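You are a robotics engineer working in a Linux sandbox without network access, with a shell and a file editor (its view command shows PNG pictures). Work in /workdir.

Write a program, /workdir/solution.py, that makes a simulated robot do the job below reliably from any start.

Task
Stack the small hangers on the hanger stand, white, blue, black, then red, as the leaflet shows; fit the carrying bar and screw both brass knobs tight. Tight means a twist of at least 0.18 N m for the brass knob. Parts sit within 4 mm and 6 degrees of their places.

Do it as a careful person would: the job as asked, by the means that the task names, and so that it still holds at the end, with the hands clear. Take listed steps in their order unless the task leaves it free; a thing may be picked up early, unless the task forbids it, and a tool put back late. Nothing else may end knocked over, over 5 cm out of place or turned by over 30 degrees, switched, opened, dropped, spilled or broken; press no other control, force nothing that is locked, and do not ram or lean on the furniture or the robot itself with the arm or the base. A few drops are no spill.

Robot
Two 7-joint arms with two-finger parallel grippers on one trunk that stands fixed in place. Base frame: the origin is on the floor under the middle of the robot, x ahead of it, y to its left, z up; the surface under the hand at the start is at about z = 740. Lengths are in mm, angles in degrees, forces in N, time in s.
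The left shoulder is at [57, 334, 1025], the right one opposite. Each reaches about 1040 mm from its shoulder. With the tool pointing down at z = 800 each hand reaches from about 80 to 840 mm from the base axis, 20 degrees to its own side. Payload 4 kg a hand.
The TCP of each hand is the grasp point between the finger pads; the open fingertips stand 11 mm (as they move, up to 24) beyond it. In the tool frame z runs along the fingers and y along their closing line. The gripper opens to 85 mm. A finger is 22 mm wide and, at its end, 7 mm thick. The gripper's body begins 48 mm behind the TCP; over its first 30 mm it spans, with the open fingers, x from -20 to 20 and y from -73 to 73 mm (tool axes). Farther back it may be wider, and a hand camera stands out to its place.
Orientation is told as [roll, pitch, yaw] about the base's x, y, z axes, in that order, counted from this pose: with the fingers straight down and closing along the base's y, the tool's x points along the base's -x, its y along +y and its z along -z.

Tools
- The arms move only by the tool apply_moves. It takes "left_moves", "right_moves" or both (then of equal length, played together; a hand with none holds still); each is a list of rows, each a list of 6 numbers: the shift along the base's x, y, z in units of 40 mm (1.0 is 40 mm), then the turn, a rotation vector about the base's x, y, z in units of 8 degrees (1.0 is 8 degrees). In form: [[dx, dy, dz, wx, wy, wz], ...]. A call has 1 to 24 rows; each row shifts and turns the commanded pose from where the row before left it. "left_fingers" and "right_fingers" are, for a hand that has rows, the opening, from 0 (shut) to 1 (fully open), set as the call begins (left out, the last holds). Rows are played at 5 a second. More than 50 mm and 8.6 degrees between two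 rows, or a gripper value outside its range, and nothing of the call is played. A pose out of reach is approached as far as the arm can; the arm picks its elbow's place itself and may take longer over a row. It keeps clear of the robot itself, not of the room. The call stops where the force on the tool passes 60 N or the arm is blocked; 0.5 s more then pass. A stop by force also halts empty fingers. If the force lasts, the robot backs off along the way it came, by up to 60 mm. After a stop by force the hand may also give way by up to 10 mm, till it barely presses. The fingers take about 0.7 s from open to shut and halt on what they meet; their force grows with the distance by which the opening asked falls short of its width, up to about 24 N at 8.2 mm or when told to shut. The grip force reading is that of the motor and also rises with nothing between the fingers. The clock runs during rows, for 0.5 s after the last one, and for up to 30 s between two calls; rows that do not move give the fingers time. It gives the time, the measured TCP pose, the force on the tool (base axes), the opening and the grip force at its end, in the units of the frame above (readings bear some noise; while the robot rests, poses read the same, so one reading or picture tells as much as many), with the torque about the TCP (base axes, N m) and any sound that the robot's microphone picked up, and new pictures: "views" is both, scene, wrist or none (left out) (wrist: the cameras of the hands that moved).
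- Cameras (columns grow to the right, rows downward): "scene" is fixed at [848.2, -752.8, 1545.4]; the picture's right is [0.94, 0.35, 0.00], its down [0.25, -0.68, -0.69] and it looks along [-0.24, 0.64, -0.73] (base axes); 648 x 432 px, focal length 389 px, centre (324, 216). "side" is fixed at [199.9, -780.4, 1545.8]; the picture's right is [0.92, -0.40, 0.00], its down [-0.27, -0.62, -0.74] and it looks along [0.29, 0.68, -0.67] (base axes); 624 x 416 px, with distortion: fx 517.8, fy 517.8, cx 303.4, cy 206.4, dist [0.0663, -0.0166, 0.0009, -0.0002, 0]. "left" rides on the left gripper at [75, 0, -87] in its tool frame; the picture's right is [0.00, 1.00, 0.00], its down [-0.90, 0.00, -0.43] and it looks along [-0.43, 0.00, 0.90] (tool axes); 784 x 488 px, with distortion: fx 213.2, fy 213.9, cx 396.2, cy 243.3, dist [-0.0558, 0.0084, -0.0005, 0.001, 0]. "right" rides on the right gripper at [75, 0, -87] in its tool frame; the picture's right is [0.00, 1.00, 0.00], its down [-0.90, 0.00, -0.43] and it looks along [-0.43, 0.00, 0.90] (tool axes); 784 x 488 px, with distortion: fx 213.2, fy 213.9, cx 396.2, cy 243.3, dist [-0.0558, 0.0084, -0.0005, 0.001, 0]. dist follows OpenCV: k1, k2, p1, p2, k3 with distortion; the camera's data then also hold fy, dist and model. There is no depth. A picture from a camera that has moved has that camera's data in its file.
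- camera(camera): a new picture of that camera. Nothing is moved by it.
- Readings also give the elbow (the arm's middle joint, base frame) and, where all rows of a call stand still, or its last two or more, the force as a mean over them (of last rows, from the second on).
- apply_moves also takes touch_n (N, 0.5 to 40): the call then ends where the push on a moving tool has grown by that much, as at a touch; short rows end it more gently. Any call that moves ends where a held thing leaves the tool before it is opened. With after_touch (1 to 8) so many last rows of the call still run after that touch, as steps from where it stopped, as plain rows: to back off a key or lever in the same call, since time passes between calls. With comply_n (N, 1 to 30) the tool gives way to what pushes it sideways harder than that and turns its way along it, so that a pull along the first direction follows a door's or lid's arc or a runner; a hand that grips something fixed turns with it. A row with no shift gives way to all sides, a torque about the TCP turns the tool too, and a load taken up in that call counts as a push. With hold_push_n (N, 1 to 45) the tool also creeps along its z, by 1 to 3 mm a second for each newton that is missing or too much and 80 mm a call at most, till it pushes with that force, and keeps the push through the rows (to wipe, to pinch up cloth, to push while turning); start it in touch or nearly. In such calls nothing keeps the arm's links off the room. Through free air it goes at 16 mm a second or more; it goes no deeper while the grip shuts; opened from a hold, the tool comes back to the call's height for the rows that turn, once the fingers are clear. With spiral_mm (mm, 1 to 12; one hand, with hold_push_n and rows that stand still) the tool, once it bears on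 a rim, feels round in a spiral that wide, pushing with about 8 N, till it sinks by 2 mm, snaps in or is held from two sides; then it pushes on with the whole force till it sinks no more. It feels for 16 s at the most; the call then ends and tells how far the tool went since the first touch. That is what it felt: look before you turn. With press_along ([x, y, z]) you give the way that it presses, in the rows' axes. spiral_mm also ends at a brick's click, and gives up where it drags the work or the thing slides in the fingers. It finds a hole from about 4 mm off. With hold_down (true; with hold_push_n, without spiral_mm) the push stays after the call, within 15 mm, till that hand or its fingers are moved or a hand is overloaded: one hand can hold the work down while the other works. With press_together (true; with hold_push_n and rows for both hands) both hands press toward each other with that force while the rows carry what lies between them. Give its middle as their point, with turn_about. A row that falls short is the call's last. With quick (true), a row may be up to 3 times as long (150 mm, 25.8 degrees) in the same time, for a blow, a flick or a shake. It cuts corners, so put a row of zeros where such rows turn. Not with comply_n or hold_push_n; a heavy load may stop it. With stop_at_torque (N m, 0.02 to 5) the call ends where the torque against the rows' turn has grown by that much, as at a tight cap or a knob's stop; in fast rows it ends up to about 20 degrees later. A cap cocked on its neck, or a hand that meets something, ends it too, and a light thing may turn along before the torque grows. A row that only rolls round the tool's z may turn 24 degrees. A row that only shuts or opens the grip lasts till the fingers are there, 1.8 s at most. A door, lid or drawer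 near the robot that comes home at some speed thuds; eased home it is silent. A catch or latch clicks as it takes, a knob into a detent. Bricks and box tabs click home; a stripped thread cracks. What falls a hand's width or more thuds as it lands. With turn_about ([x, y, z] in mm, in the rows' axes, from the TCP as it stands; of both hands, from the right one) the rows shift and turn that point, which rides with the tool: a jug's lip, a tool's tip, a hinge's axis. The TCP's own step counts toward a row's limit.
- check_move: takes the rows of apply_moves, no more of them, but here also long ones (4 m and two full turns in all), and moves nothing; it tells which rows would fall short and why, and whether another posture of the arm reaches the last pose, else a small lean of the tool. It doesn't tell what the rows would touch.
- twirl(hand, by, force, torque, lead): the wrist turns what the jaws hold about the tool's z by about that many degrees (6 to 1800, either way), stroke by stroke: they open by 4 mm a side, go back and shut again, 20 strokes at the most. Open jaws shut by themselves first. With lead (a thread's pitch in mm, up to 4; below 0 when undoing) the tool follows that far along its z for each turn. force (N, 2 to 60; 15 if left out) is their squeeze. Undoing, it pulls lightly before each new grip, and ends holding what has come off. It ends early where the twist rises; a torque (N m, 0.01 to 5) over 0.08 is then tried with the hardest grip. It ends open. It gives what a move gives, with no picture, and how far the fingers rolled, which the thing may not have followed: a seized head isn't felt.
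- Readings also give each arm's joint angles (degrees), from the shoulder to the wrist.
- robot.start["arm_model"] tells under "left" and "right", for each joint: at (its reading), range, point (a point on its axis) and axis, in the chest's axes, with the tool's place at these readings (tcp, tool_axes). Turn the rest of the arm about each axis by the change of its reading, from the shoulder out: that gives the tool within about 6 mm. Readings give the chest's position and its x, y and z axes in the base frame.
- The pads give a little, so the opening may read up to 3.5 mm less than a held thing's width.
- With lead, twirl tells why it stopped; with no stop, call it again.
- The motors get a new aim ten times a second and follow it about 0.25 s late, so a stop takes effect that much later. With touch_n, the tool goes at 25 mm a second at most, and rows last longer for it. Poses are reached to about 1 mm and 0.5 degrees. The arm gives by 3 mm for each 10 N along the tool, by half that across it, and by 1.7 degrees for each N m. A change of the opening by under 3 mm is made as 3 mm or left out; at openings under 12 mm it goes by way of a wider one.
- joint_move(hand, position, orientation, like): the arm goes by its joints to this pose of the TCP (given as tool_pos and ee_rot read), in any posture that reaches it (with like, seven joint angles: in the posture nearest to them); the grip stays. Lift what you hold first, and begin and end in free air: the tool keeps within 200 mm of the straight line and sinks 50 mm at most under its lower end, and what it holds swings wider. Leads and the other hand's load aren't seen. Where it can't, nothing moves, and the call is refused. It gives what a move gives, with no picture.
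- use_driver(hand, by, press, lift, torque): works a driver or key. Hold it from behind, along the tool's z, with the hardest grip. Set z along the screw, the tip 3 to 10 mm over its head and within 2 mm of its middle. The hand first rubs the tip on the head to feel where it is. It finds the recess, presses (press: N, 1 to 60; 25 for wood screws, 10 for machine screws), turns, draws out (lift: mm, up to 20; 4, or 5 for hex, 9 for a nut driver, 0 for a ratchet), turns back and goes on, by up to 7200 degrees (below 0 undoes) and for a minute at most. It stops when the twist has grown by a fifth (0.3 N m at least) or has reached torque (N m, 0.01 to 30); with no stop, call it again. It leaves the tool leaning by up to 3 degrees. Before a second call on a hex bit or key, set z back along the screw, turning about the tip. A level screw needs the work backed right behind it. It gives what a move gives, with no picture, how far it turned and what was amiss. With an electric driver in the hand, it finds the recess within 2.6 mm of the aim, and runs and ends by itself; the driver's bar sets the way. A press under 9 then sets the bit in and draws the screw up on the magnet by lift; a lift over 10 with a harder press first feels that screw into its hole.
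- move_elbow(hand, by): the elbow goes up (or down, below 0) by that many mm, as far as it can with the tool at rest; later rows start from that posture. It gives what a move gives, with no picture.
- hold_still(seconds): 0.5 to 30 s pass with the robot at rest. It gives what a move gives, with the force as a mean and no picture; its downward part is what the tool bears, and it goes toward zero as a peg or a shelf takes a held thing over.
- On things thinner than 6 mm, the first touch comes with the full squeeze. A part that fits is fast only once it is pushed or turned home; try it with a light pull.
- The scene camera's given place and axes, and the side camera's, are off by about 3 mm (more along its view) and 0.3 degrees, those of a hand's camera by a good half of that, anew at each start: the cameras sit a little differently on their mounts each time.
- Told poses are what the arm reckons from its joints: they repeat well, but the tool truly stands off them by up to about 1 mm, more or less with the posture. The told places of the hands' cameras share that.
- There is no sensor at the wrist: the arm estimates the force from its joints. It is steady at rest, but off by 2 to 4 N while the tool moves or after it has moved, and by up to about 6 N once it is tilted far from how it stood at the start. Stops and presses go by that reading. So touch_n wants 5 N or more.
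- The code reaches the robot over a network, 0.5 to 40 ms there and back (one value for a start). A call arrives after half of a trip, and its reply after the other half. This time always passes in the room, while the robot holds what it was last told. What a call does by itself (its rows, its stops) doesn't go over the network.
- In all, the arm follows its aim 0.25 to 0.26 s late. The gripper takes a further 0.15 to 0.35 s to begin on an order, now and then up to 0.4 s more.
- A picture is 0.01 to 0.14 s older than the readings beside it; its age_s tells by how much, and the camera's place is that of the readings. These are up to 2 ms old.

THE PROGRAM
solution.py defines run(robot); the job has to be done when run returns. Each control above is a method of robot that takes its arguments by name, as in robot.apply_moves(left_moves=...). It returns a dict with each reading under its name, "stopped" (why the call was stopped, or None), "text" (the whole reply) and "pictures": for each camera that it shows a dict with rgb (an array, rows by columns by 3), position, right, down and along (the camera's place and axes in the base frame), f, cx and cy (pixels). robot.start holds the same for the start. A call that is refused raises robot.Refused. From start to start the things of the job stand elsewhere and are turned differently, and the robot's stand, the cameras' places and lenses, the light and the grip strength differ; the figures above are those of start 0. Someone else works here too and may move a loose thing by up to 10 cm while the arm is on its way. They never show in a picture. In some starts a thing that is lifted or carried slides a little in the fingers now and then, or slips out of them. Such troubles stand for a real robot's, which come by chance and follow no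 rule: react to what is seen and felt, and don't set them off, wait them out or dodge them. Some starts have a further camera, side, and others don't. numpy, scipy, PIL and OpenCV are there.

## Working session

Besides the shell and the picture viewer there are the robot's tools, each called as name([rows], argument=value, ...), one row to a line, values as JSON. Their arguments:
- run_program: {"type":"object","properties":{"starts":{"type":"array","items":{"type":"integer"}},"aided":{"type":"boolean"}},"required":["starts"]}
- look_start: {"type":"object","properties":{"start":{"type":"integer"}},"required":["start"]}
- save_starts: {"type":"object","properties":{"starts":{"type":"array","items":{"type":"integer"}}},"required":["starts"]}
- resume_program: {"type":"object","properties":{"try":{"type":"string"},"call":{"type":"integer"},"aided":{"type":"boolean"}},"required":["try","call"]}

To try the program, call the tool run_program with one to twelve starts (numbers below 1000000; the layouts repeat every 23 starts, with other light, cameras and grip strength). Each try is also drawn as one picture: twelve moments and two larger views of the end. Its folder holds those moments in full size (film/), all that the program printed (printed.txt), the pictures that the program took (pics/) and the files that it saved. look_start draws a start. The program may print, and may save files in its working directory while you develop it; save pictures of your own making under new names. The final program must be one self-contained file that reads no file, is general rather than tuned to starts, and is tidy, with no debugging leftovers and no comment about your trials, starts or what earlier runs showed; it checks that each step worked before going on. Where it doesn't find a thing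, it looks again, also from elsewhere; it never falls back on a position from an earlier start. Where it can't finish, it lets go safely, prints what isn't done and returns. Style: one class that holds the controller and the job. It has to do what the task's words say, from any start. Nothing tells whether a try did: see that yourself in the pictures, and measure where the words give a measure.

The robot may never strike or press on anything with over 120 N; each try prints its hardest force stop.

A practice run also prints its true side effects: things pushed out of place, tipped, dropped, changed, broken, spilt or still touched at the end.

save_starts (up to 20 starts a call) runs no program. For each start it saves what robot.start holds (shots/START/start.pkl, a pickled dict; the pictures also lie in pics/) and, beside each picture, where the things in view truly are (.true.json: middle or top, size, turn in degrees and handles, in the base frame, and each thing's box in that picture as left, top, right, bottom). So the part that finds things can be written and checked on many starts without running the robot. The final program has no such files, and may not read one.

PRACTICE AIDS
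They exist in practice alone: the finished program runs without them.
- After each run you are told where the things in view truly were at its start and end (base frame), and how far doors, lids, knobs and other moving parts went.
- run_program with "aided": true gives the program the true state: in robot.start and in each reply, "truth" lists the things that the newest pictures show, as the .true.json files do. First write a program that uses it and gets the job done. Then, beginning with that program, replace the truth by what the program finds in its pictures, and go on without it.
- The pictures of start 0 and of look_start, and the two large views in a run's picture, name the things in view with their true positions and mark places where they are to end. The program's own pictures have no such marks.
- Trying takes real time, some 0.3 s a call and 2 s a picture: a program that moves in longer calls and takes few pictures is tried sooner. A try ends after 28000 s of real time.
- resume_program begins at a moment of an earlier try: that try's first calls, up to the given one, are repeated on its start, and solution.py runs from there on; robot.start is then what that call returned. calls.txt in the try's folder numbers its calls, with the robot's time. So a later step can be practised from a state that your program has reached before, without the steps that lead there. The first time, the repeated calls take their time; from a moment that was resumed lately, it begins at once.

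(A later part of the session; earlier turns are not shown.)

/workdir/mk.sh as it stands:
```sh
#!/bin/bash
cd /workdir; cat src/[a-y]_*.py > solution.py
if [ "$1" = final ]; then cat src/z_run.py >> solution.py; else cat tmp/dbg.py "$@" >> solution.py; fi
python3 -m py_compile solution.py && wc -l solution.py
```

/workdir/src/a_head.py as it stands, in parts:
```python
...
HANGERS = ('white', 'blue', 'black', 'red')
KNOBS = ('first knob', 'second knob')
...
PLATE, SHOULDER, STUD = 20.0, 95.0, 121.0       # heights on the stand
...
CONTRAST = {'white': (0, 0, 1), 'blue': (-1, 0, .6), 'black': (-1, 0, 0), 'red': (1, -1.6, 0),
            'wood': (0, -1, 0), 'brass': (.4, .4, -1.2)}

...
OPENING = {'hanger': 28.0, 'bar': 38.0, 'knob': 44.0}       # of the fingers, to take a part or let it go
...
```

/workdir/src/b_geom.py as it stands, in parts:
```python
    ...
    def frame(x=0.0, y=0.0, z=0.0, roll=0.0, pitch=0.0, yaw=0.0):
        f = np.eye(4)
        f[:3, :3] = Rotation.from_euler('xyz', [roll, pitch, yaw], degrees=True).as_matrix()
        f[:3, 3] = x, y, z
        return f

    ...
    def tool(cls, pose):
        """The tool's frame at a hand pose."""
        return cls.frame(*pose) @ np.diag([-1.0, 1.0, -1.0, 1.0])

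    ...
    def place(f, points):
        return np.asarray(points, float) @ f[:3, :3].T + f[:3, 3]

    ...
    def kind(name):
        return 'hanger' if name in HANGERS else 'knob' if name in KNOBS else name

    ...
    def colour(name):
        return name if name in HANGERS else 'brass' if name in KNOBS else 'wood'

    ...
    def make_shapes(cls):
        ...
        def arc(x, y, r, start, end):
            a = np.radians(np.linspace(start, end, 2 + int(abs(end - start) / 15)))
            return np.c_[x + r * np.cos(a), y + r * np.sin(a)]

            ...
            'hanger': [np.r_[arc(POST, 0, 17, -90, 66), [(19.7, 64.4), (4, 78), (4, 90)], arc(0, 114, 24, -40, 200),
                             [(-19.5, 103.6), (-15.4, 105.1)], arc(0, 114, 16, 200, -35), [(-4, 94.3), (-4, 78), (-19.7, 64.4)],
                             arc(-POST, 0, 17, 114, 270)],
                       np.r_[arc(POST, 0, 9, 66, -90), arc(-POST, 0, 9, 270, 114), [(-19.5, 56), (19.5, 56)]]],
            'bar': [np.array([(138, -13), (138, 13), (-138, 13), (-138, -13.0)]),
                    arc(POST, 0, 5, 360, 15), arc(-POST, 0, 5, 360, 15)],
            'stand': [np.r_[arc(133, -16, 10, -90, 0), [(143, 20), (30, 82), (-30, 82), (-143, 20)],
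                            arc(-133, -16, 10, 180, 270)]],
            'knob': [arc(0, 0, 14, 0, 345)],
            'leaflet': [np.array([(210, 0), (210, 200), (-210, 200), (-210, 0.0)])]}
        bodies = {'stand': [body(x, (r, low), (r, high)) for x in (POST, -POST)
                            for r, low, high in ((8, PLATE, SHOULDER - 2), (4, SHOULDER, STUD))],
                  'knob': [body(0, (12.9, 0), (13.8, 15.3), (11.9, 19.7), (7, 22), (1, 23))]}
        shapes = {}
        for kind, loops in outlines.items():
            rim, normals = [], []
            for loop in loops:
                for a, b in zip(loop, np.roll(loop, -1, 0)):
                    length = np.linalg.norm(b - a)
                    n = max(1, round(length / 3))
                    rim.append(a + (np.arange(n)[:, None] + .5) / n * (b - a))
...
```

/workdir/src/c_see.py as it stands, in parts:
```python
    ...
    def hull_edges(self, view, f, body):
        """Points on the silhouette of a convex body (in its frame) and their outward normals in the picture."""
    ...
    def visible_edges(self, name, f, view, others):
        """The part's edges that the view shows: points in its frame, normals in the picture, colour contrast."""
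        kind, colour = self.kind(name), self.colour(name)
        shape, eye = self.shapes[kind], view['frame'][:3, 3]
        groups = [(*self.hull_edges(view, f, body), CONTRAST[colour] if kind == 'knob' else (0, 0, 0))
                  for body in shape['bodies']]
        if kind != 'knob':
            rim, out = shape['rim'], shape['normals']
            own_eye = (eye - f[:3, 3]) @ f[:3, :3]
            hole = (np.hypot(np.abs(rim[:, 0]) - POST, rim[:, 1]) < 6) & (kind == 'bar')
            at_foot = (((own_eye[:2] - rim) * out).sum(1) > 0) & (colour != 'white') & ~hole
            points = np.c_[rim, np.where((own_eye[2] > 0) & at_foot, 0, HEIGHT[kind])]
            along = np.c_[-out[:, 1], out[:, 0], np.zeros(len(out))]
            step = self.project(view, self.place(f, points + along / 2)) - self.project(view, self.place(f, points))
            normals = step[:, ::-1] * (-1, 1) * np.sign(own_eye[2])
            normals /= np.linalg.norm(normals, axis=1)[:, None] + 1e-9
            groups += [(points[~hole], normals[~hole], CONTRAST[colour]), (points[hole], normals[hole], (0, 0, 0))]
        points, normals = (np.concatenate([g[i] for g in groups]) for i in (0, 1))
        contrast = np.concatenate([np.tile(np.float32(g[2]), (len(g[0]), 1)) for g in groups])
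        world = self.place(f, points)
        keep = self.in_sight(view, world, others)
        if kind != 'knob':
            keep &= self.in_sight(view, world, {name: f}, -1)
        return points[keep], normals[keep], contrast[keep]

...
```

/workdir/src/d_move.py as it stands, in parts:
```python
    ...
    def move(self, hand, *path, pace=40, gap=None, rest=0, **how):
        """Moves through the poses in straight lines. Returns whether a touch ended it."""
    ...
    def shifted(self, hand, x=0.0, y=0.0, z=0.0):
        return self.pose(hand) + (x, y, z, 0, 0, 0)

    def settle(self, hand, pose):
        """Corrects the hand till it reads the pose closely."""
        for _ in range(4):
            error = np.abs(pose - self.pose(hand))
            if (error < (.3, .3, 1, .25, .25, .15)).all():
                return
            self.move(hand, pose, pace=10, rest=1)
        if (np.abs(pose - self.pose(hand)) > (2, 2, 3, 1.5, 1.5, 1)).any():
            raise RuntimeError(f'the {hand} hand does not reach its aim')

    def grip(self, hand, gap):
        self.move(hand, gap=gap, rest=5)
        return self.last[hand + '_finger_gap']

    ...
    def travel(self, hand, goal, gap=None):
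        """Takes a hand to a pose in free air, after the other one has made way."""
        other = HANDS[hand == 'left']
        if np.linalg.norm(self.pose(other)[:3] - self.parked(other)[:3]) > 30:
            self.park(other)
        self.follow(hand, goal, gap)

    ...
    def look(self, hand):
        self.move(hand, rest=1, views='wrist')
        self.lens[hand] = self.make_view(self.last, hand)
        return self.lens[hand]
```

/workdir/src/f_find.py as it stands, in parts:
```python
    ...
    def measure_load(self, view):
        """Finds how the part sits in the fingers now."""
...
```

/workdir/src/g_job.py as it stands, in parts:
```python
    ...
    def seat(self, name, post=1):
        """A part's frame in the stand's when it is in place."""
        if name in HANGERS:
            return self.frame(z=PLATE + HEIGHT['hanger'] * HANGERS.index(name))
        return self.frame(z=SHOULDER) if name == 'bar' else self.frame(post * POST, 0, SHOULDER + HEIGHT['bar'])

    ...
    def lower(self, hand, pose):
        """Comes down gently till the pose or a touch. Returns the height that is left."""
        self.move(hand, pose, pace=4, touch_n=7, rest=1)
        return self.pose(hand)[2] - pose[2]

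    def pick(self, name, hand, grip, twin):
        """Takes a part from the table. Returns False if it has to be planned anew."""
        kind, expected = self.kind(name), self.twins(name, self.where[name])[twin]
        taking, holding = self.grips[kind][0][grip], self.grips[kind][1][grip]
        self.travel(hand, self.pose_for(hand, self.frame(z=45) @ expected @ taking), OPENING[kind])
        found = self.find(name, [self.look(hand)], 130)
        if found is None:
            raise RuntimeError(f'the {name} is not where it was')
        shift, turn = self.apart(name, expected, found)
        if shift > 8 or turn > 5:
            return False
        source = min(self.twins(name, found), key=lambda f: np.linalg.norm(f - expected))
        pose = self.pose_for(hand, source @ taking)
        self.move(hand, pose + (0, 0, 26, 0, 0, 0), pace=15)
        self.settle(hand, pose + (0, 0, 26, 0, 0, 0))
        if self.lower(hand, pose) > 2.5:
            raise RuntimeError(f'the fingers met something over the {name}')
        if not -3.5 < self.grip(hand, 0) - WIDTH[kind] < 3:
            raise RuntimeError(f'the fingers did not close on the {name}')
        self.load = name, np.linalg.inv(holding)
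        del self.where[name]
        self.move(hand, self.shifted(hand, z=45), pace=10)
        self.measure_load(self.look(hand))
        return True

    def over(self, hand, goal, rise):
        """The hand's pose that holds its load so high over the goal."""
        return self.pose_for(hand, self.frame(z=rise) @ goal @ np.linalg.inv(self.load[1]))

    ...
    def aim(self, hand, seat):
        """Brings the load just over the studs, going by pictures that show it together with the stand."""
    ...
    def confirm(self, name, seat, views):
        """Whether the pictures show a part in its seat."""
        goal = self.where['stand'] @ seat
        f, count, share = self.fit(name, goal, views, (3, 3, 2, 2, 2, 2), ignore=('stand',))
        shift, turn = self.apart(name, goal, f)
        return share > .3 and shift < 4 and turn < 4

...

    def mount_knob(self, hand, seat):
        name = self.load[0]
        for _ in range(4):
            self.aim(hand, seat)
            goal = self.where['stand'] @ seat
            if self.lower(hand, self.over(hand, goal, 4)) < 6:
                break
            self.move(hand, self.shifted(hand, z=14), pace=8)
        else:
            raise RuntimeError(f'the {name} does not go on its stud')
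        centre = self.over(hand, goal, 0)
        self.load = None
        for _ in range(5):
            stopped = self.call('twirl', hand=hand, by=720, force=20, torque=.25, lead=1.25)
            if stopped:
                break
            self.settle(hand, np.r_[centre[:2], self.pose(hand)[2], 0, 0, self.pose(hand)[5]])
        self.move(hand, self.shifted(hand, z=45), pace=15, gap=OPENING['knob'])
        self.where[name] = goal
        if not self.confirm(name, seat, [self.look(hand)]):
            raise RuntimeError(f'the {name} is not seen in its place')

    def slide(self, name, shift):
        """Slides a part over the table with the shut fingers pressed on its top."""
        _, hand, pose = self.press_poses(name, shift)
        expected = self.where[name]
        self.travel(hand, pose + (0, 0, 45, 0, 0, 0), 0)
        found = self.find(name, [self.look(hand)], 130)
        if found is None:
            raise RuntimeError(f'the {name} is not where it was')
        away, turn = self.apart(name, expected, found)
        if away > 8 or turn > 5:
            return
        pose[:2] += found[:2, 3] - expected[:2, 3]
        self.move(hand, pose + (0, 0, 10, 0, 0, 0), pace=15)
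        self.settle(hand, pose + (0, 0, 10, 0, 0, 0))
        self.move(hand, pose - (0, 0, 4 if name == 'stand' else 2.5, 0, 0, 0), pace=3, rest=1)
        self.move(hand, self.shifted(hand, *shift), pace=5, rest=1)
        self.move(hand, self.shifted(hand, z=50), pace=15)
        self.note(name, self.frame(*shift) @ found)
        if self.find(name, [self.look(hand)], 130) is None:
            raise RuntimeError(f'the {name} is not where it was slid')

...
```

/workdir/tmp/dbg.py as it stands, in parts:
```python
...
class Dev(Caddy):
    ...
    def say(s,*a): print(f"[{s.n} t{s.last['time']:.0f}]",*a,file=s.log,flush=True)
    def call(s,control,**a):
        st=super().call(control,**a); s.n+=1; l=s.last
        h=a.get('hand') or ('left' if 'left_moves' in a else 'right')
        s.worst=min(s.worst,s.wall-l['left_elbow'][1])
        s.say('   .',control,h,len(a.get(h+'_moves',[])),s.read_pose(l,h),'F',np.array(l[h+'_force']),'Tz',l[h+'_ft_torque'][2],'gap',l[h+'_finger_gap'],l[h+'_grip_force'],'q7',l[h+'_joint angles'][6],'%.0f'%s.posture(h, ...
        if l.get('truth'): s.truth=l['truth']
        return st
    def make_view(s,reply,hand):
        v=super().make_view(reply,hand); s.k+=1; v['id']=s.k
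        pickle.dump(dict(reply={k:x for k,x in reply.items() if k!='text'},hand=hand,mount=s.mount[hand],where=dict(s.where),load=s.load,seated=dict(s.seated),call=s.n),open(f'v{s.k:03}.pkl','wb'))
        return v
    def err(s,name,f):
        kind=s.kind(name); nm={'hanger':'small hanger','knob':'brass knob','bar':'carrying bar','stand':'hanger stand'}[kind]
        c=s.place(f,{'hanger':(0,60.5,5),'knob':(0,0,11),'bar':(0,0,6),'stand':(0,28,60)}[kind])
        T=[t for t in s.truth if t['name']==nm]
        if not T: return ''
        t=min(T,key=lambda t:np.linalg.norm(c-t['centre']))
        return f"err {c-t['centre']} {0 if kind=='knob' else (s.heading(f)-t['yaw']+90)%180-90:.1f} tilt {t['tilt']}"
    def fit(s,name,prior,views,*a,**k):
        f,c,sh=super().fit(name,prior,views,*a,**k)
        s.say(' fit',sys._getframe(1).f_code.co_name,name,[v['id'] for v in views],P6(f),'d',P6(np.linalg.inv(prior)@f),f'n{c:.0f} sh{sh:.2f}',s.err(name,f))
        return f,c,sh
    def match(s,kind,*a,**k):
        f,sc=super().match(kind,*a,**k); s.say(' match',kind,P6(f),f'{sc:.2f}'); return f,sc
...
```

View /workdir/tmp/a.png

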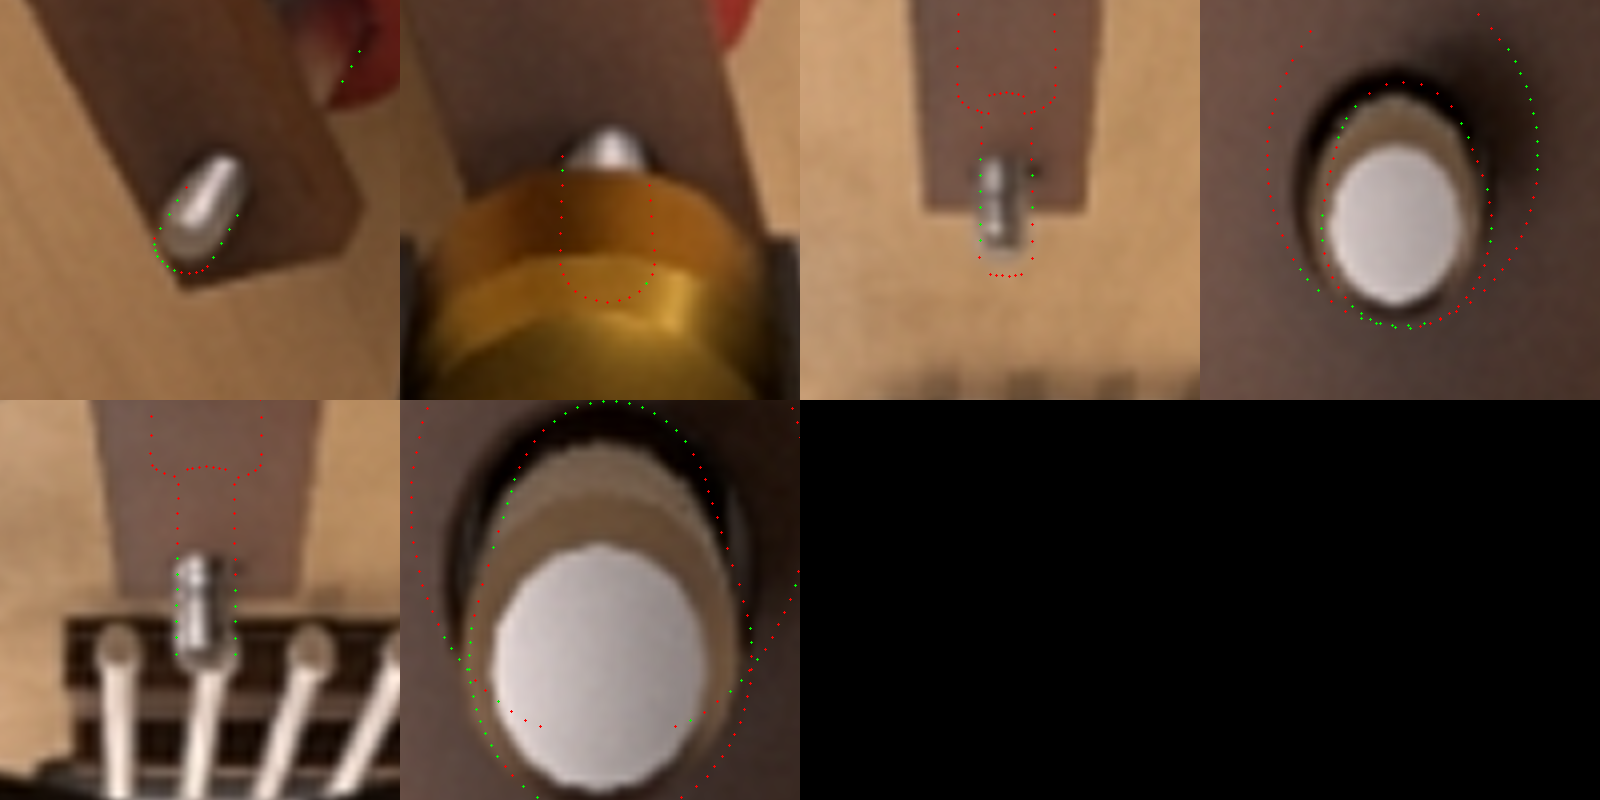

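```bash
cd /workdir; python3 - <<'E'
import re
def sub(path,a,b,n=1):
    s=open(path).read(); assert s.count(a)>=1,(path,a); open(path,'w').write(s.replace(a,b) if n==0 else s.replace(a,b,n))
sub('src/a_head.py',"'wood': (0, -1, 0), 'brass': (.4, .4, -1.2)}","'wood': (0, -1, 0), 'brass': (.4, .4, -1.2), 'steel': (0, .3, .5)}")
sub('src/b_geom.py',"return name if name in HANGERS else 'brass' if name in KNOBS else 'wood'","return name if name in HANGERS else 'brass' if name in KNOBS else 'steel' if name == 'stud' else 'wood'")
sub('src/b_geom.py',"            'knob': [arc(0, 0, 14, 0, 345)],\n","            'knob': [arc(0, 0, 14, 0, 345)],\n            'stud': [arc(0, 0, 4, 0, 345)],\n")
sub('src/b_geom.py',"(7, 22), (1, 23))]}","(7, 22), (1, 23))],\n                  'stud': [body(0, (3.8, 4), (3.8, 12), (3.3, 13))]}")
sub('src/c_see.py',"""        groups = [(*self.hull_edges(view, f, body), CONTRAST[colour] if kind == 'knob' else (0, 0, 0))
                  for body in shape['bodies']]
        if kind != 'knob':""","""        flat = kind not in ('knob', 'stud')
        groups = [(*self.hull_edges(view, f, body), (0, 0, 0) if flat else CONTRAST[colour]) for body in shape['bodies']]
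        if flat:""")
sub('src/c_see.py',"""        if kind != 'knob':
            keep &=""","""        if flat:
            keep &=""")
s=open('src/d_move.py').read()
a=s.index("    def settle("); b=s.index("    def grip(")
s=s[:a]+'''    def settle(self, hand, pose):
        """Comes down to a pose in two steps, so that the second takes out the error of the first."""
        self.move(hand, pose + (0, 0, 4, 0, 0, 0), pace=15, rest=1)
        self.move(hand, pose, pace=15, rest=1)
        if (np.abs(pose - self.pose(hand)) > (2, 2, 3, 1.5, 1.5, 1)).any():
            raise RuntimeError(f'the {hand} hand does not reach its aim')

'''+s[b:]
open('src/d_move.py','w').write(s)
sub('src/g_job.py',"        self.move(hand, pose + (0, 0, 26, 0, 0, 0), pace=15)\n","")
sub('src/g_job.py',"        self.move(hand, pose + (0, 0, 10, 0, 0, 0), pace=15)\n","")
s=open('src/g_job.py').read()
a=s.index("    def mount_knob("); b=s.index("    def slide(")
s=s[:a]+'''    def find_stud(self, hand, seat):
        """A knob's seat as a close picture of its stud shows it, or None."""
        goal = self.where['stand'] @ seat
        pose = self.over(hand, goal, STUD + 15 - seat[2, 3])
        pose[:2] -= 40 * self.tool(pose)[:2, 0]
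        self.travel(hand, pose)
        view = self.look(hand)
        self.measure_load(view)
        starts = [self.frame(x, y) @ goal for x, y in itertools.product((0, -3, 3), repeat=2)]
        f, count, share = self.fit('stud', goal, [view], (5, 5, .3, .01, .01, .01), starts, tuple(self.where))
        return f if share > .55 and count > 10 else None

    def start_knob(self, hand, seat):
        """Sets the knob in the hand on its stud. Returns the frame in which it will be tight."""
        for _ in range(4):
            goal = self.find_stud(hand, seat)
            if goal is None:
                self.aim(hand, seat)
                continue
            self.settle(hand, self.over(hand, goal, STUD + 6 - seat[2, 3]))
            if self.lower(hand, self.over(hand, goal, 4)) > 6:
                self.move(hand, rest=5, hold_push_n=8, spiral_mm=4)
            if self.pose(hand)[2] - self.over(hand, goal, 4)[2] < 6:
                return goal
            self.move(hand, self.shifted(hand, z=14), pace=8)
        raise RuntimeError(f'the {self.load[0]} does not go on its stud')

    def mount_knob(self, hand, seat):
        name = self.load[0]
        goal = self.start_knob(hand, seat)
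        self.load = None
        for _ in range(5):
            stopped = self.call('twirl', hand=hand, by=720, force=20, torque=.3, lead=1.25)
            if stopped:
                break
            pose = self.pose(hand)
            self.move(hand, np.r_[goal[:2, 3], pose[2], 0, 0, pose[5]], rest=1)
        self.move(hand, self.shifted(hand, z=45), pace=15, gap=OPENING['knob'])
        self.where[name] = goal
        if not self.confirm(name, seat, [self.look(hand)]):
            raise RuntimeError(f'the {name} is not seen in its place')

'''+s[b:]
open('src/g_job.py','w').write(s)
sub('tmp/dbg.py',"kind=s.kind(name); nm=","kind=s.kind(name)\n        if kind=='stud':\n            T=[t for t in s.truth if t['name']=='hanger stand']\n            if not T: return ''\n            P=s.place(s.frame(*T[0]['centre'][:2],740,yaw=T[0]['yaw']),[(122,-28,108),(-122,-28,108)])-f[:3,3]\n            return f'err {-P[np.linalg.norm(P,axis=1).argmin()]}'\n        nm=")
sub('tmp/dbg.py',"mount=s.mount[hand],","mount=s.mount[hand],mounts=dict(s.mount),wall=s.wall,")
sub('tmp/dbg.py',"        if l.get('truth'): s.truth=l['truth']","        if l.get('truth'): s.truth=l['truth']\n        if control=='twirl' or 'spiral_mm' in a: s.say('TEXT',{k:v for k,v in l.items() if not k.startswith(('left','right','chest','pict','truth','text'))},[x for x in l['text'].split('\\n') if not x.startswith(('left','right','chest','time'))])")
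E
./mk.sh
cat > tmp/lg.sh <<'E'
#!/bin/bash
# usage: lg.sh run from to  -> compact log incl. calls
awk -v a=${2:-0} -v b=${3:-99999} '{ if (match($0,/^\[[0-9]+/)) n=substr($0,2,RLENGTH-1)+0; if (n>=a && n<=b) print }' /workdir/runs/$1/log.txt | sed -E 's/ +/ /g; s/\[ /[/g; s/ \]/]/g; s/apply_moves //; s/ el \[[^]]*\]//' | cut -c1-${W:-190}
E
chmod +x tmp/lg.sh
```

```text
1099 solution.py
```

run_program(starts=[9,1,2,3], aided=true)

```text
start 9: the program ran to its end; ended at 253 s after 141 calls; force stops 0; side effects: caddy knob1 is still touched; picture: runs/015_start9/film.png
truly, at the start (base frame, mm): hanger stand middle [584.0, 58.0, 800.0], turned -88.0 degrees; small hanger middle [538.0, -279.0, 745.0], turned 72.0 degrees; small hanger middle [804.0, 370.0, 745.0], turned -88.0 degrees; small hanger middle [536.0, 394.0, 745.0], turned 87.0 degrees; small hanger middle [752.0, -237.0, 745.0], turned -90.0 degrees; carrying bar middle [768.0, 72.0, 746.0], turned -76.0 degrees; brass knob middle [468.0, -30.0, 751.0], turned 54.0 degrees; brass knob middle [475.0, 118.0, 751.0], turned -13.0 degrees
truly, at the end (base frame, mm): hanger stand middle [584.0, 58.0, 800.0], turned -88.0 degrees; small hanger middle [616.0, 58.0, 765.0], turned -88.0 degrees; small hanger middle [617.0, 58.0, 775.0], turned -88.0 degrees; small hanger middle [617.0, 59.0, 785.0], turned -88.0 degrees; small hanger middle [617.0, 58.0, 795.0], turned -88.0 degrees; carrying bar middle [555.0, 57.0, 841.0], turned -88.0 degrees; brass knob middle [468.0, -30.0, 751.0], turned 54.0 degrees; brass knob middle [551.0, 179.0, 867.0], turned -24.0 degrees; drying rod middle [544.0, -608.0, 763.0], turned -90.0 degrees; leaflet middle [953.0, -27.0, 873.0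], turned -90.0 degrees; drying rod middle [578.0, -608.0, 763.0], turned -90.0 degrees
EXC RuntimeError('the left arm stopped: stopped in row 5 (left hand): it sank and bears again, or is held from two sides; the commanded pose is now the measured one')
seated 5 wall 679.0 elbow gap 267 cpu 27

start 1: the program ran to its end; ended at 136 s after 74 calls; force stops 0; side effects: caddy hanger black is still touched; picture: runs/015_start1/film.png
truly, at the start (base frame, mm): hanger stand middle [548.0, -35.0, 800.0], turned 178.0 degrees; small hanger middle [450.0, -203.0, 745.0], turned -178.0 degrees; small hanger middle [748.0, 355.0, 745.0], turned -90.0 degrees; small hanger middle [494.0, 293.0, 745.0], turned -62.0 degrees; small hanger middle [731.0, -282.0, 745.0], turned -89.0 degrees; carrying bar middle [771.0, 51.0, 746.0], turned -91.0 degrees; brass knob middle [544.0, 83.0, 751.0], turned -69.0 degrees; brass knob middle [570.0, -385.0, 751.0], turned 107.0 degrees
truly, at the end (base frame, mm): hanger stand middle [548.0, -35.0, 800.0], turned 178.0 degrees; small hanger middle [546.0, -68.0, 765.0], turned 178.0 degrees; small hanger middle [547.0, -68.0, 775.0], turned 178.0 degrees; small hanger middle [546.0, -67.0, 789.0], turned 177.0 degrees; small hanger middle [731.0, -282.0, 745.0], turned -89.0 degrees; carrying bar middle [771.0, 51.0, 746.0], turned -91.0 degrees; brass knob middle [544.0, 83.0, 751.0], turned -69.0 degrees; brass knob middle [570.0, -385.0, 751.0], turned 107.0 degrees; leaflet middle [960.0, 52.0, 873.0], turned -86.0 degrees
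EXC RuntimeError('the black is not seen in the hand')
seated 2 wall 634.0 elbow gap 300 cpu 17

start 2: the program ran to its end; ended at 205 s after 109 calls; force stops 0; side effects: caddy bar is still touched; picture: runs/015_start2/film.png
truly, at the start (base frame, mm): hanger stand middle [638.0, 40.0, 800.0], turned -90.0 degrees; small hanger middle [411.0, -214.0, 745.0], turned 164.0 degrees; small hanger middle [734.0, 366.0, 745.0], turned -85.0 degrees; small hanger middle [426.0, 366.0, 745.0], turned -177.0 degrees; small hanger middle [771.0, -375.0, 745.0], turned -119.0 degrees; carrying bar middle [755.0, 61.0, 746.0], turned -89.0 degrees; brass knob middle [694.0, -161.0, 751.0], turned 6.0 degrees; brass knob middle [526.0, -23.0, 751.0], turned -2.0 degrees
truly, at the end (base frame, mm): hanger stand middle [638.0, 40.0, 800.0], turned -90.0 degrees; small hanger middle [669.0, 40.0, 784.0], turned -90.0 degrees; small hanger middle [668.0, 40.0, 794.0], turned -90.0 degrees; small hanger middle [668.0, 40.0, 804.0], turned -90.0 degrees; small hanger middle [668.0, 39.0, 815.0], turned -90.0 degrees; carrying bar middle [755.0, 61.0, 791.0], turned -88.0 degrees; brass knob middle [694.0, -161.0, 751.0], turned 6.0 degrees; brass knob middle [526.0, -23.0, 751.0], turned -2.0 degrees; leaflet middle [946.0, 167.0, 873.0], turned -90.0 degrees; drying rod middle [542.0, -635.0, 763.0], turned -96.0 degrees
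EXC RuntimeError('there is no clear way for the left hand')
seated 4 wall 631.0 elbow gap 181 cpu 23

start 3: the program ran to its end; ended at 273 s after 152 calls; force stops 0; side effects: caddy bar is still touched; picture: runs/015_start3/film.png
truly, at the start (base frame, mm): hanger stand middle [599.0, 137.0, 800.0], turned -88.0 degrees; small hanger middle [492.0, -204.0, 745.0], turned -14.0 degrees; small hanger middle [751.0, 466.0, 745.0], turned -91.0 degrees; small hanger middle [479.0, 526.0, 745.0], turned -51.0 degrees; small hanger middle [751.0, -226.0, 745.0], turned -90.0 degrees; carrying bar middle [810.0, 130.0, 746.0], turned -90.0 degrees; brass knob middle [730.0, 170.0, 751.0], turned 106.0 degrees; brass knob middle [446.0, 127.0, 751.0], turned 135.0 degrees
truly, at the end (base frame, mm): hanger stand middle [626.0, 244.0, 800.0], turned -66.0 degrees; small hanger middle [656.0, 257.0, 765.0], turned -66.0 degrees; small hanger middle [656.0, 257.0, 775.0], turned -66.0 degrees; small hanger middle [656.0, 258.0, 785.0], turned -66.0 degrees; small hanger middle [655.0, 258.0, 795.0], turned -66.0 degrees; carrying bar middle [810.0, 131.0, 791.0], turned -90.0 degrees; brass knob middle [461.0, 0.0, 751.0], turned 31.0 degrees; brass knob middle [446.0, 127.0, 751.0], turned 135.0 degrees; leaflet middle [957.0, 153.0, 873.0], turned -88.0 degrees; drying rod middle [544.0, -558.0, 763.0], turned -90.0 degrees; drying rod middle [578.0, -558.0, 763.0], turned -90.0 degrees; drying rod middle [612.0, -558.0, 763.0], turned -90.0 degrees
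EXC RuntimeError('the bar is not seen in the hand')
seated 4 wall 730.0 elbow gap 206 cpu 33
```

```bash
cd /workdir; tmp/lg.sh 015_start9 128 | grep -v '^ '; echo; tmp/lg.sh 015_start1 66| grep -v '^ '; echo; tmp/lg.sh 015_start2 12 36| grep -v '^ ' | grep -v '\] \.'
```

```text
[128 t232] . left 20 [452.9 175.3 811.6 0.4 0.1 90.1] F [2.3 0.4 -1.8] Tz 0.16 gap 44.0 0.0 q7 38.8 68 
[129 t233] . left 1 [453. 175.3 811.7 0.4 0.1 90.2] F [2.4 0.4 -1.8] Tz 0.15 gap 44.0 0.1 q7 38.7 68 
[129 t233] match knob [455. 177. 740. 0. 0. 0.] 0.96
[129 t233] fit find first knob [45] [454.2 176.1 739.5 0. 0. 0.] d [0.6 -0.1 -0.5 0. 0. -0.1] n58 sh0.97 err [0.2 0.1 -0.5] 0.0 tilt 0
[129 t233] fit find first knob [45] [454.2 176.1 739.5 0. 0. -0.1] d [-0.8 -0.9 -0.5 0. 0. -0.1] n58 sh0.97 err [0.2 0.1 -0.5] 0.0 tilt 0
[130 t234] . left 2 [453.8 176.5 796.9 0. -0.3 90.2] F [1.7 1.4 -2.] Tz 0.01 gap 44.0 0.0 q7 37.2 67 
[131 t235] . left 2 [454.8 175.5 793.5 -0.3 0.1 89.7] F [2. 0.3 -1.2] Tz 0.06 gap 44.0 0.0 q7 37.2 68 
[131 t235] LOWER left [454.2 176.1 767. 0. 0. -270.]
[132 t237] . left 8 [453.5 176.3 766.3 -0.3 0.1 90.2] F [2.5 0.4 0.1] Tz 0.16 gap 44.0 0.1 q7 34.7 68 
[132 t237] lower -> -0.7000000000000455
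[133 t239] . left 5 [453.9 176.6 766.5 0.2 0. 90.2] F [2.2 1.3 -0.1] Tz 0.16 gap 27.5 33.5 q7 35.3 68 
[134 t241] . left 5 [453.6 176.8 811.7 0.2 0. 90.2] F [2. 0.5 -2.7] Tz -0.05 gap 27.5 33.7 q7 38.9 68 
[135 t242] . left 1 [453.5 176.6 811.4 0.2 0. 90.2] F [2. 0.6 -2.7] Tz -0.04 gap 27.5 33.9 q7 38.9 68 
[135 t242] fit measure_load first knob [46] [453.5 177. 784.1 0.2 -0.1 90.2] d [0.4 -0.1 -0.3 0. -0.1 0.] n55 sh0.89 err [0.5 1. -0.9] 0.0 tilt 0
[136 t244] . left 9 [560.6 217.8 903.4 -0.1 0.2 76.7] F [0.7 -0.1 -1.7] Tz 0.07 gap 27.5 34.3 q7 67.0 90 
[137 t245] . left 1 [560.6 217.8 903.5 -0.1 0.2 76.7] F [0.6 -0.2 -1.7] Tz 0.07 gap 27.5 34.1 q7 67.0 90 
[137 t245] fit measure_load first knob [47] [560.8 218.3 876. -0.1 0. 76.7] d [0.2 0. -0.2 0. -0.1 -0.] n56 sh0.91 err [0.8 1.3 -1.] 0.0 tilt 0
[137 t245] fit find_stud stud [47] [551.7 178. 848. -0. 0. 76.7] d [-1. -0.5 0. -0. 0. -0.] n26 sh0.89 err [-0.1 -0.9 0.]
[138 t246] . left 4 [552.4 177.5 898.4 -0.1 0.2 76.7] F [2.2 1.7 -1.9] Tz -0.02 gap 27.5 34.2 q7 62.5 86 
[139 t247] . left 2 [550.8 177.8 895.1 -0.1 0.2 76.7] F [2.9 1.6 0.3] Tz 0.02 gap 27.5 34.2 q7 62.3 86 
[139 t247] LOWER left [551.5 177.5 879.6 -0. 0.2 -283.3]
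[140 t249] . left 5 [551.5 177.1 887.8 -0.1 0.2 76.7] F [1.9 1.3 1.5] Tz 0.14 gap 27.5 33.7 q7 62.0 86 stopped in row 4 (left hand): the force on the tool changed by as much as was asked; th
[140 t249] lower -> 8.248787035999158
[141 t253] . left 5 [551.8 179.9 882.1 0.4 0.5 76.8] F [3.2 -0.1 1.6] Tz 0.04 gap 27.5 33.6 q7 62.4 86 stopped in row 5 (left hand): it sank and bears again, or is held from two sides; the c
[141 t253] TEXT {'stopped': 'stopped in row 5 (left hand): it sank and bears again, or is held from two sides; the commanded pose is now the measured one', 'time': 252.8, 'the left tool went
[141 t253] Traceback (most recent call last):
RuntimeError: the left arm stopped: stopped in row 5 (left hand): it sank and bears again, or is held from two sides; the commanded pose is now the measured one


[66 t122] . right 1 [482.1 -81.3 959.9 -0.2 9.6 178.1] F [0.1 1. 0.] Tz 0.14 gap 7.2 20.8 q7 -41.9 -40 
[66 t122] fit measure_load black [25] [484.7 -93.8 920.8 -2.1 1.5 178.1] d [1.1 -0.7 -12.7 -2.2 1.2 0.] n199 sh0.71 err [0.7 0.6 0.5] 0.1 tilt 7
[66 t122] match stand [557. -3. 740. 0. 0. -180.] 0.59
[66 t122] fit find stand [25] [550.4 -7.1 739.8 0.1 -0. 178.3] d [-1.2 0.2 -0.2 0.1 -0. 0.5] n190 sh0.72 err [1.6 0. -0.1] 0.3 tilt 0
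[66 t122] fit find stand [25] [550.5 -7. 740. 0. -0. 178.3] d [6.5 4. -0. 0. -0. -1.7] n254 sh0.71 err [1.6 0.1 -0.] 0.3 tilt 0
[67 t124] . right 6 [548.7 7.3 911.9 1.9 8.2 178.3] F [0.3 1.1 -0.3] Tz 0.13 gap 7.2 21.2 q7 -45.3 -44 
[68 t125] . right 1 [548.8 7.3 911.8 1.9 8.1 178.3] F [0.5 1.2 -0.4] Tz 0.13 gap 7.2 20.6 q7 -45.3 -43 
[68 t125] fit measure_load black [26] [550.9 -6.9 871.6 -0.4 0.2 178.1] d [-0.6 0.3 -1.5 -0.4 0.3 0.] n173 sh0.61 err [0.8 -0.4 -0.8] 0.1 tilt 6
[68 t125] fit aim stand [26] [550.3 -6.3 740. -0. 0. 177.8] d [0.2 -0.6 -0. -0. 0. -0.4] n163 sh0.81 err [1.2 0.7 -0.] -0.2 tilt 0
[68 t125] fit aim stand [25, 26] [550.2 -6.8 739.3 0. 0.1 178.1] d [0.3 -0.1 -0.7 0. 0.1 -0.2] n328 sh0.74 err [1.2 0.2 -0.7] 0.1 tilt 0
[69 t127] . right 2 [548.3 8.3 916.9 2.4 7.9 178.4] F [2.4 1.3 -0.1] Tz 0.14 gap 7.2 21.0 q7 -45.3 -44 
[70 t128] . right 2 [548.6 7.9 913.5 2.4 7.9 178.4] F [1.7 1.5 0.5] Tz 0.16 gap 7.2 20.5 q7 -45.3 -44 
[70 t128] THREAD_ON right [0. 0. 40. 0. 0. 0.]
[70 t128] LOWER right [548.1 7.7 855.1 2.3 7.9 -181.6]
[71 t132] . right 16 [548.3 7. 855.3 2.4 7.9 178.4] F [1.8 1. 0.3] Tz 0.09 gap 7.2 20.8 q7 -46.6 -45 
[71 t132] lower -> 0.23430085497682285
[72 t132] . right 1 [548.4 7.1 855.5 2.3 7.9 178.4] F [1.8 1. 0.4] Tz 0.09 gap 7.2 20.4 q7 -46.5 -45 
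[72 t132] fit measure_load black [27] [550.7 -7.4 814.7 -0.3 0. 178.] d [-0.4 0.1 -0.8 -0.3 -0. -0.1] n155 sh0.55 err [0.5 0.1 -1.7] -0.0 tilt 5
[72 t132] LOWER right [547.7 8. 820.3 2.6 7.9 -181.4]
[73 t135] . right 10 [547.1 8.6 819.8 2.4 8. 178.5] F [1.8 1.4 1.3] Tz 0.18 gap 7.2 20.4 q7 -47.6 -46 
[73 t135] lower -> -0.45369203396649027
[74 t136] . right 1 [547.1 8.6 820. 2.4 7.9 178.4] F [1.7 1.4 1.2] Tz 0.18 gap 7.2 20.8 q7 -47.5 -46 
[74 t136] fit measure_load black [28] [549.6 -6. 782.4 -0.2 -0.6 177.5] d [-0.3 -0. 3.2 0. -0.6 -0.4] n94 sh0.33 err [1.1 0.5 -1.8] 0.5 tilt 3
[74 t136] Traceback (most recent call last):
RuntimeError: the black is not seen in the hand


[12 t18] match leaflet [845. 165. 740. 0. 0. -90.] 0.96
[12 t18] match stand [611. 42. 740. 0. 0. -90.] 0.90
[12 t18] fit find stand [3, 4, 7, 8] [610. 40. 737.7 -0.1 -0.1 -89.9] d [2. -1. -2.3 -0.1 -0.1 0.1] n789 sh0.68 err [0.1 0.1 -2.4] 0.1 tilt 0
[12 t18] match bar [752. 60. 740. 0. 0. -90.] 0.97
[12 t18] fit find bar [3, 4, 7, 8] [754.8 60.5 737.4 -0. 0. -88.9] d [-0.5 2.8 -2.6 -0. 0. 1.1] n887 sh0.95 err [-0.2 -0.5 -2.6] 0.1 tilt 0
[12 t18] match hanger [428. -156. 740. 0. 0. 162.] 0.87
[12 t18] fit find white [3, 4, 7, 8] [427. -156. 738.6 0.2 0. 163.2] d [0.9 0.3 -1.4 0.2 0. 1.2] n824 sh0.96 err [-1.4 0.1 -1.2] -0.8 tilt 0
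[12 t18] match hanger [671. 360. 740. 0. 0. -84.] 0.91
[12 t18] fit find blue [3, 4, 7, 8] [674.6 360.9 738.3 0. 0. -85.2] d [-0.5 3.7 -1.7 0. 0. -1.2] n1124 sh0.89 err [0.9 -0. -1.7] -0.2 tilt 0
[12 t18] match hanger [422. 423. 740. 0. 0. -177.] 0.95
[12 t18] fit find black [3, 4, 7, 8] [422.6 426.2 739.4 -0.1 0. -176.5] d [-0.8 -3.2 -0.6 -0.1 0. 0.5] n549 sh0.83 err [0.3 -0.2 -0.7] 0.5 tilt 0
[12 t18] match hanger [713. -345. 740. 0. 0. -120.] 0.95
[12 t18] fit find red [3, 4, 7, 8] [715.6 -346.6 739. 0.1 -0. -119.2] d [0.1 3. -1. 0.1 -0. 0.8] n1317 sh0.94 err [-2.6 -1.1 -0.9] -0.2 tilt 0
[12 t18] match knob [695. -162. 740. 0. 0. 0.] 0.95
[12 t18] fit find first knob [3, 4, 7, 8] [693.6 -161.9 738.3 0. -0. -0.2] d [-1.4 0.1 -1.7 0. -0. -0.2] n138 sh0.84 err [-0.4 -0.9 -1.7] 0.0 tilt 0
[12 t18] match knob [524. -24. 740. 0. 0. 0.] 0.86
[12 t18] fit find second knob [3, 4, 7, 8] [524.5 -24.1 739.6 0. -0. -0.] d [0.5 -0.1 -0.4 0. -0. -0.] n61 sh0.93 err [-1.5 -1.1 -0.4] 0.0 tilt 0
[12 t18] INSTALL white
[12 t18] PICK white left [0. -13. 25.5 0. 0. 0.]
[14 t26] match hanger [431. -156. 740. 0. 0. 162.] 0.70
[14 t26] fit find white [9] [430. -154.6 740.5 -0. 0.1 163.2] d [-2.4 -2.1 0.5 -0. 0.1 0.] n390 sh0.95 err [1.5 1.5 0.5] -0.8 tilt 0
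[14 t26] fit find white [9] [430. -154.6 740.5 -0. 0.1 163.2] d [1.4 -1. 0.5 -0. 0.1 1.2] n390 sh0.95 err [1.5 1.5 0.5] -0.8 tilt 0
[16 t29] LOWER left [433.7 -142.2 765.5 0. 0. -196.8]
[17 t31] lower -> 0.10000000000002274
[20 t35] fit measure_load white [10] [429.1 -154.8 785.5 -0.1 0.3 162.7] d [0.6 0.1 -0. 0.1 0.3 -0.3] n246 sh0.96 err [1.1 0.4 0.4] -0.3 tilt 0
[20 t35] AIM left [0. 0. 20. 0. 0. 0.]
[22 t41] fit measure_load white [11] [520.6 39.3 932.8 -0.1 -0.2 -89.8] d [-0. -0.1 0. -0.1 0. -0.] n199 sh0.78 err [-0.9 1.6 -0.3] 0.2 tilt 1
[22 t41] match stand [611. 42. 740. 0. 0. -90.] 0.54
[22 t41] fit find stand [11] [609.9 40.5 738. -0. 0. -90.4] d [-0.5 -0.2 -2. -0. 0. -0.5] n254 sh0.85 err [-0. 0.4 -2.] -0.4 tilt 0
[22 t41] fit find stand [11] [609.9 40.5 738. -0. 0. -90.4] d [1.5 -1.1 -2. -0. 0. -0.4] n254 sh0.85 err [-0. 0.4 -2.] -0.4 tilt 0
[24 t44] fit measure_load white [12] [609.5 40.2 873.5 -0.1 -0. -90.3] d [0. -0. 0.1 -0.1 -0.1 -0.] n225 sh0.89 err [-1. 0.9 0.3] -0.3 tilt 0
[24 t44] fit aim stand [12] [608.7 40.3 739.5 -0. 0. -90.7] d [0.2 -1.2 -0.5 -0. 0. -0.3] n99 sh0.59 err [-1.3 -0. -0.5] -0.7 tilt 0
[24 t44] fit aim stand [11, 12] [609.7 40.6 738.2 -0. 0. -90.3] d [-0.1 -0.3 -1.8 -0. 0. 0.] n359 sh0.76 err [-0.3 0.4 -1.8] -0.3 tilt 0
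[26 t47] THREAD_ON left [0. 0. 20. 0. 0. 0.]
[26 t47] LOWER left [596.7 41.3 840.4 0. -0.3 -90.]
[27 t50] lower -> -0.8105371114978652
[28 t51] fit measure_load white [13] [609.4 40.2 814.6 -0.3 0.1 -90.3] d [0. -0. 0.1 -0.1 0. -0.] n230 sh0.90 err [-1.1 0.9 0.2] -0.3 tilt 0
[28 t51] LOWER left [596.7 41.3 784.8 0.1 -0.3 -90.]
[29 t55] lower -> 0.8729745467720704
[30 t56] fit measure_load white [14] [609.3 39.9 760.3 0.1 0.5 -90.3] d [0.1 0.1 -0.1 0. 0.2 0.] n249 sh0.98 err [-1.2 1.5 0.4] -0.3 tilt 0
[30 t56] thread_on -> True
[33 t61] CONFIRM white [0. 0. 20. 0. 0. 0.]
[33 t61] fit confirm white [15] [609.4 40. 761.4 -0.1 0.4 -90.3] d [0.6 -0.4 1.4 -0.1 0.4 0.] n379 sh0.93 err [-1.1 1.7 1.3] -0.3 tilt 0
[33 t61] confirm -> True
[33 t61] INSTALL blue
[33 t61] PICK blue left [0. -13. 25.5 0. 0. 180.]
[36 t69] match hanger [674. 360. 740. 0. 0. -84.] 0.73
[36 t69] fit find blue [16] [673.1 360.7 740.7 0. -0. -85.2] d [0.1 -1.6 0.7 0. -0. 0.] n365 sh0.89 err [-0.6 -0.3 0.7] -0.2 tilt 0
[36 t69] fit find blue [16] [673.1 360.7 740.7 0. -0. -85.2] d [-0.8 -0.8 0.7 0. -0. -1.2] n367 sh0.89 err [-0.6 -0.3 0.7] -0.2 tilt 0
```

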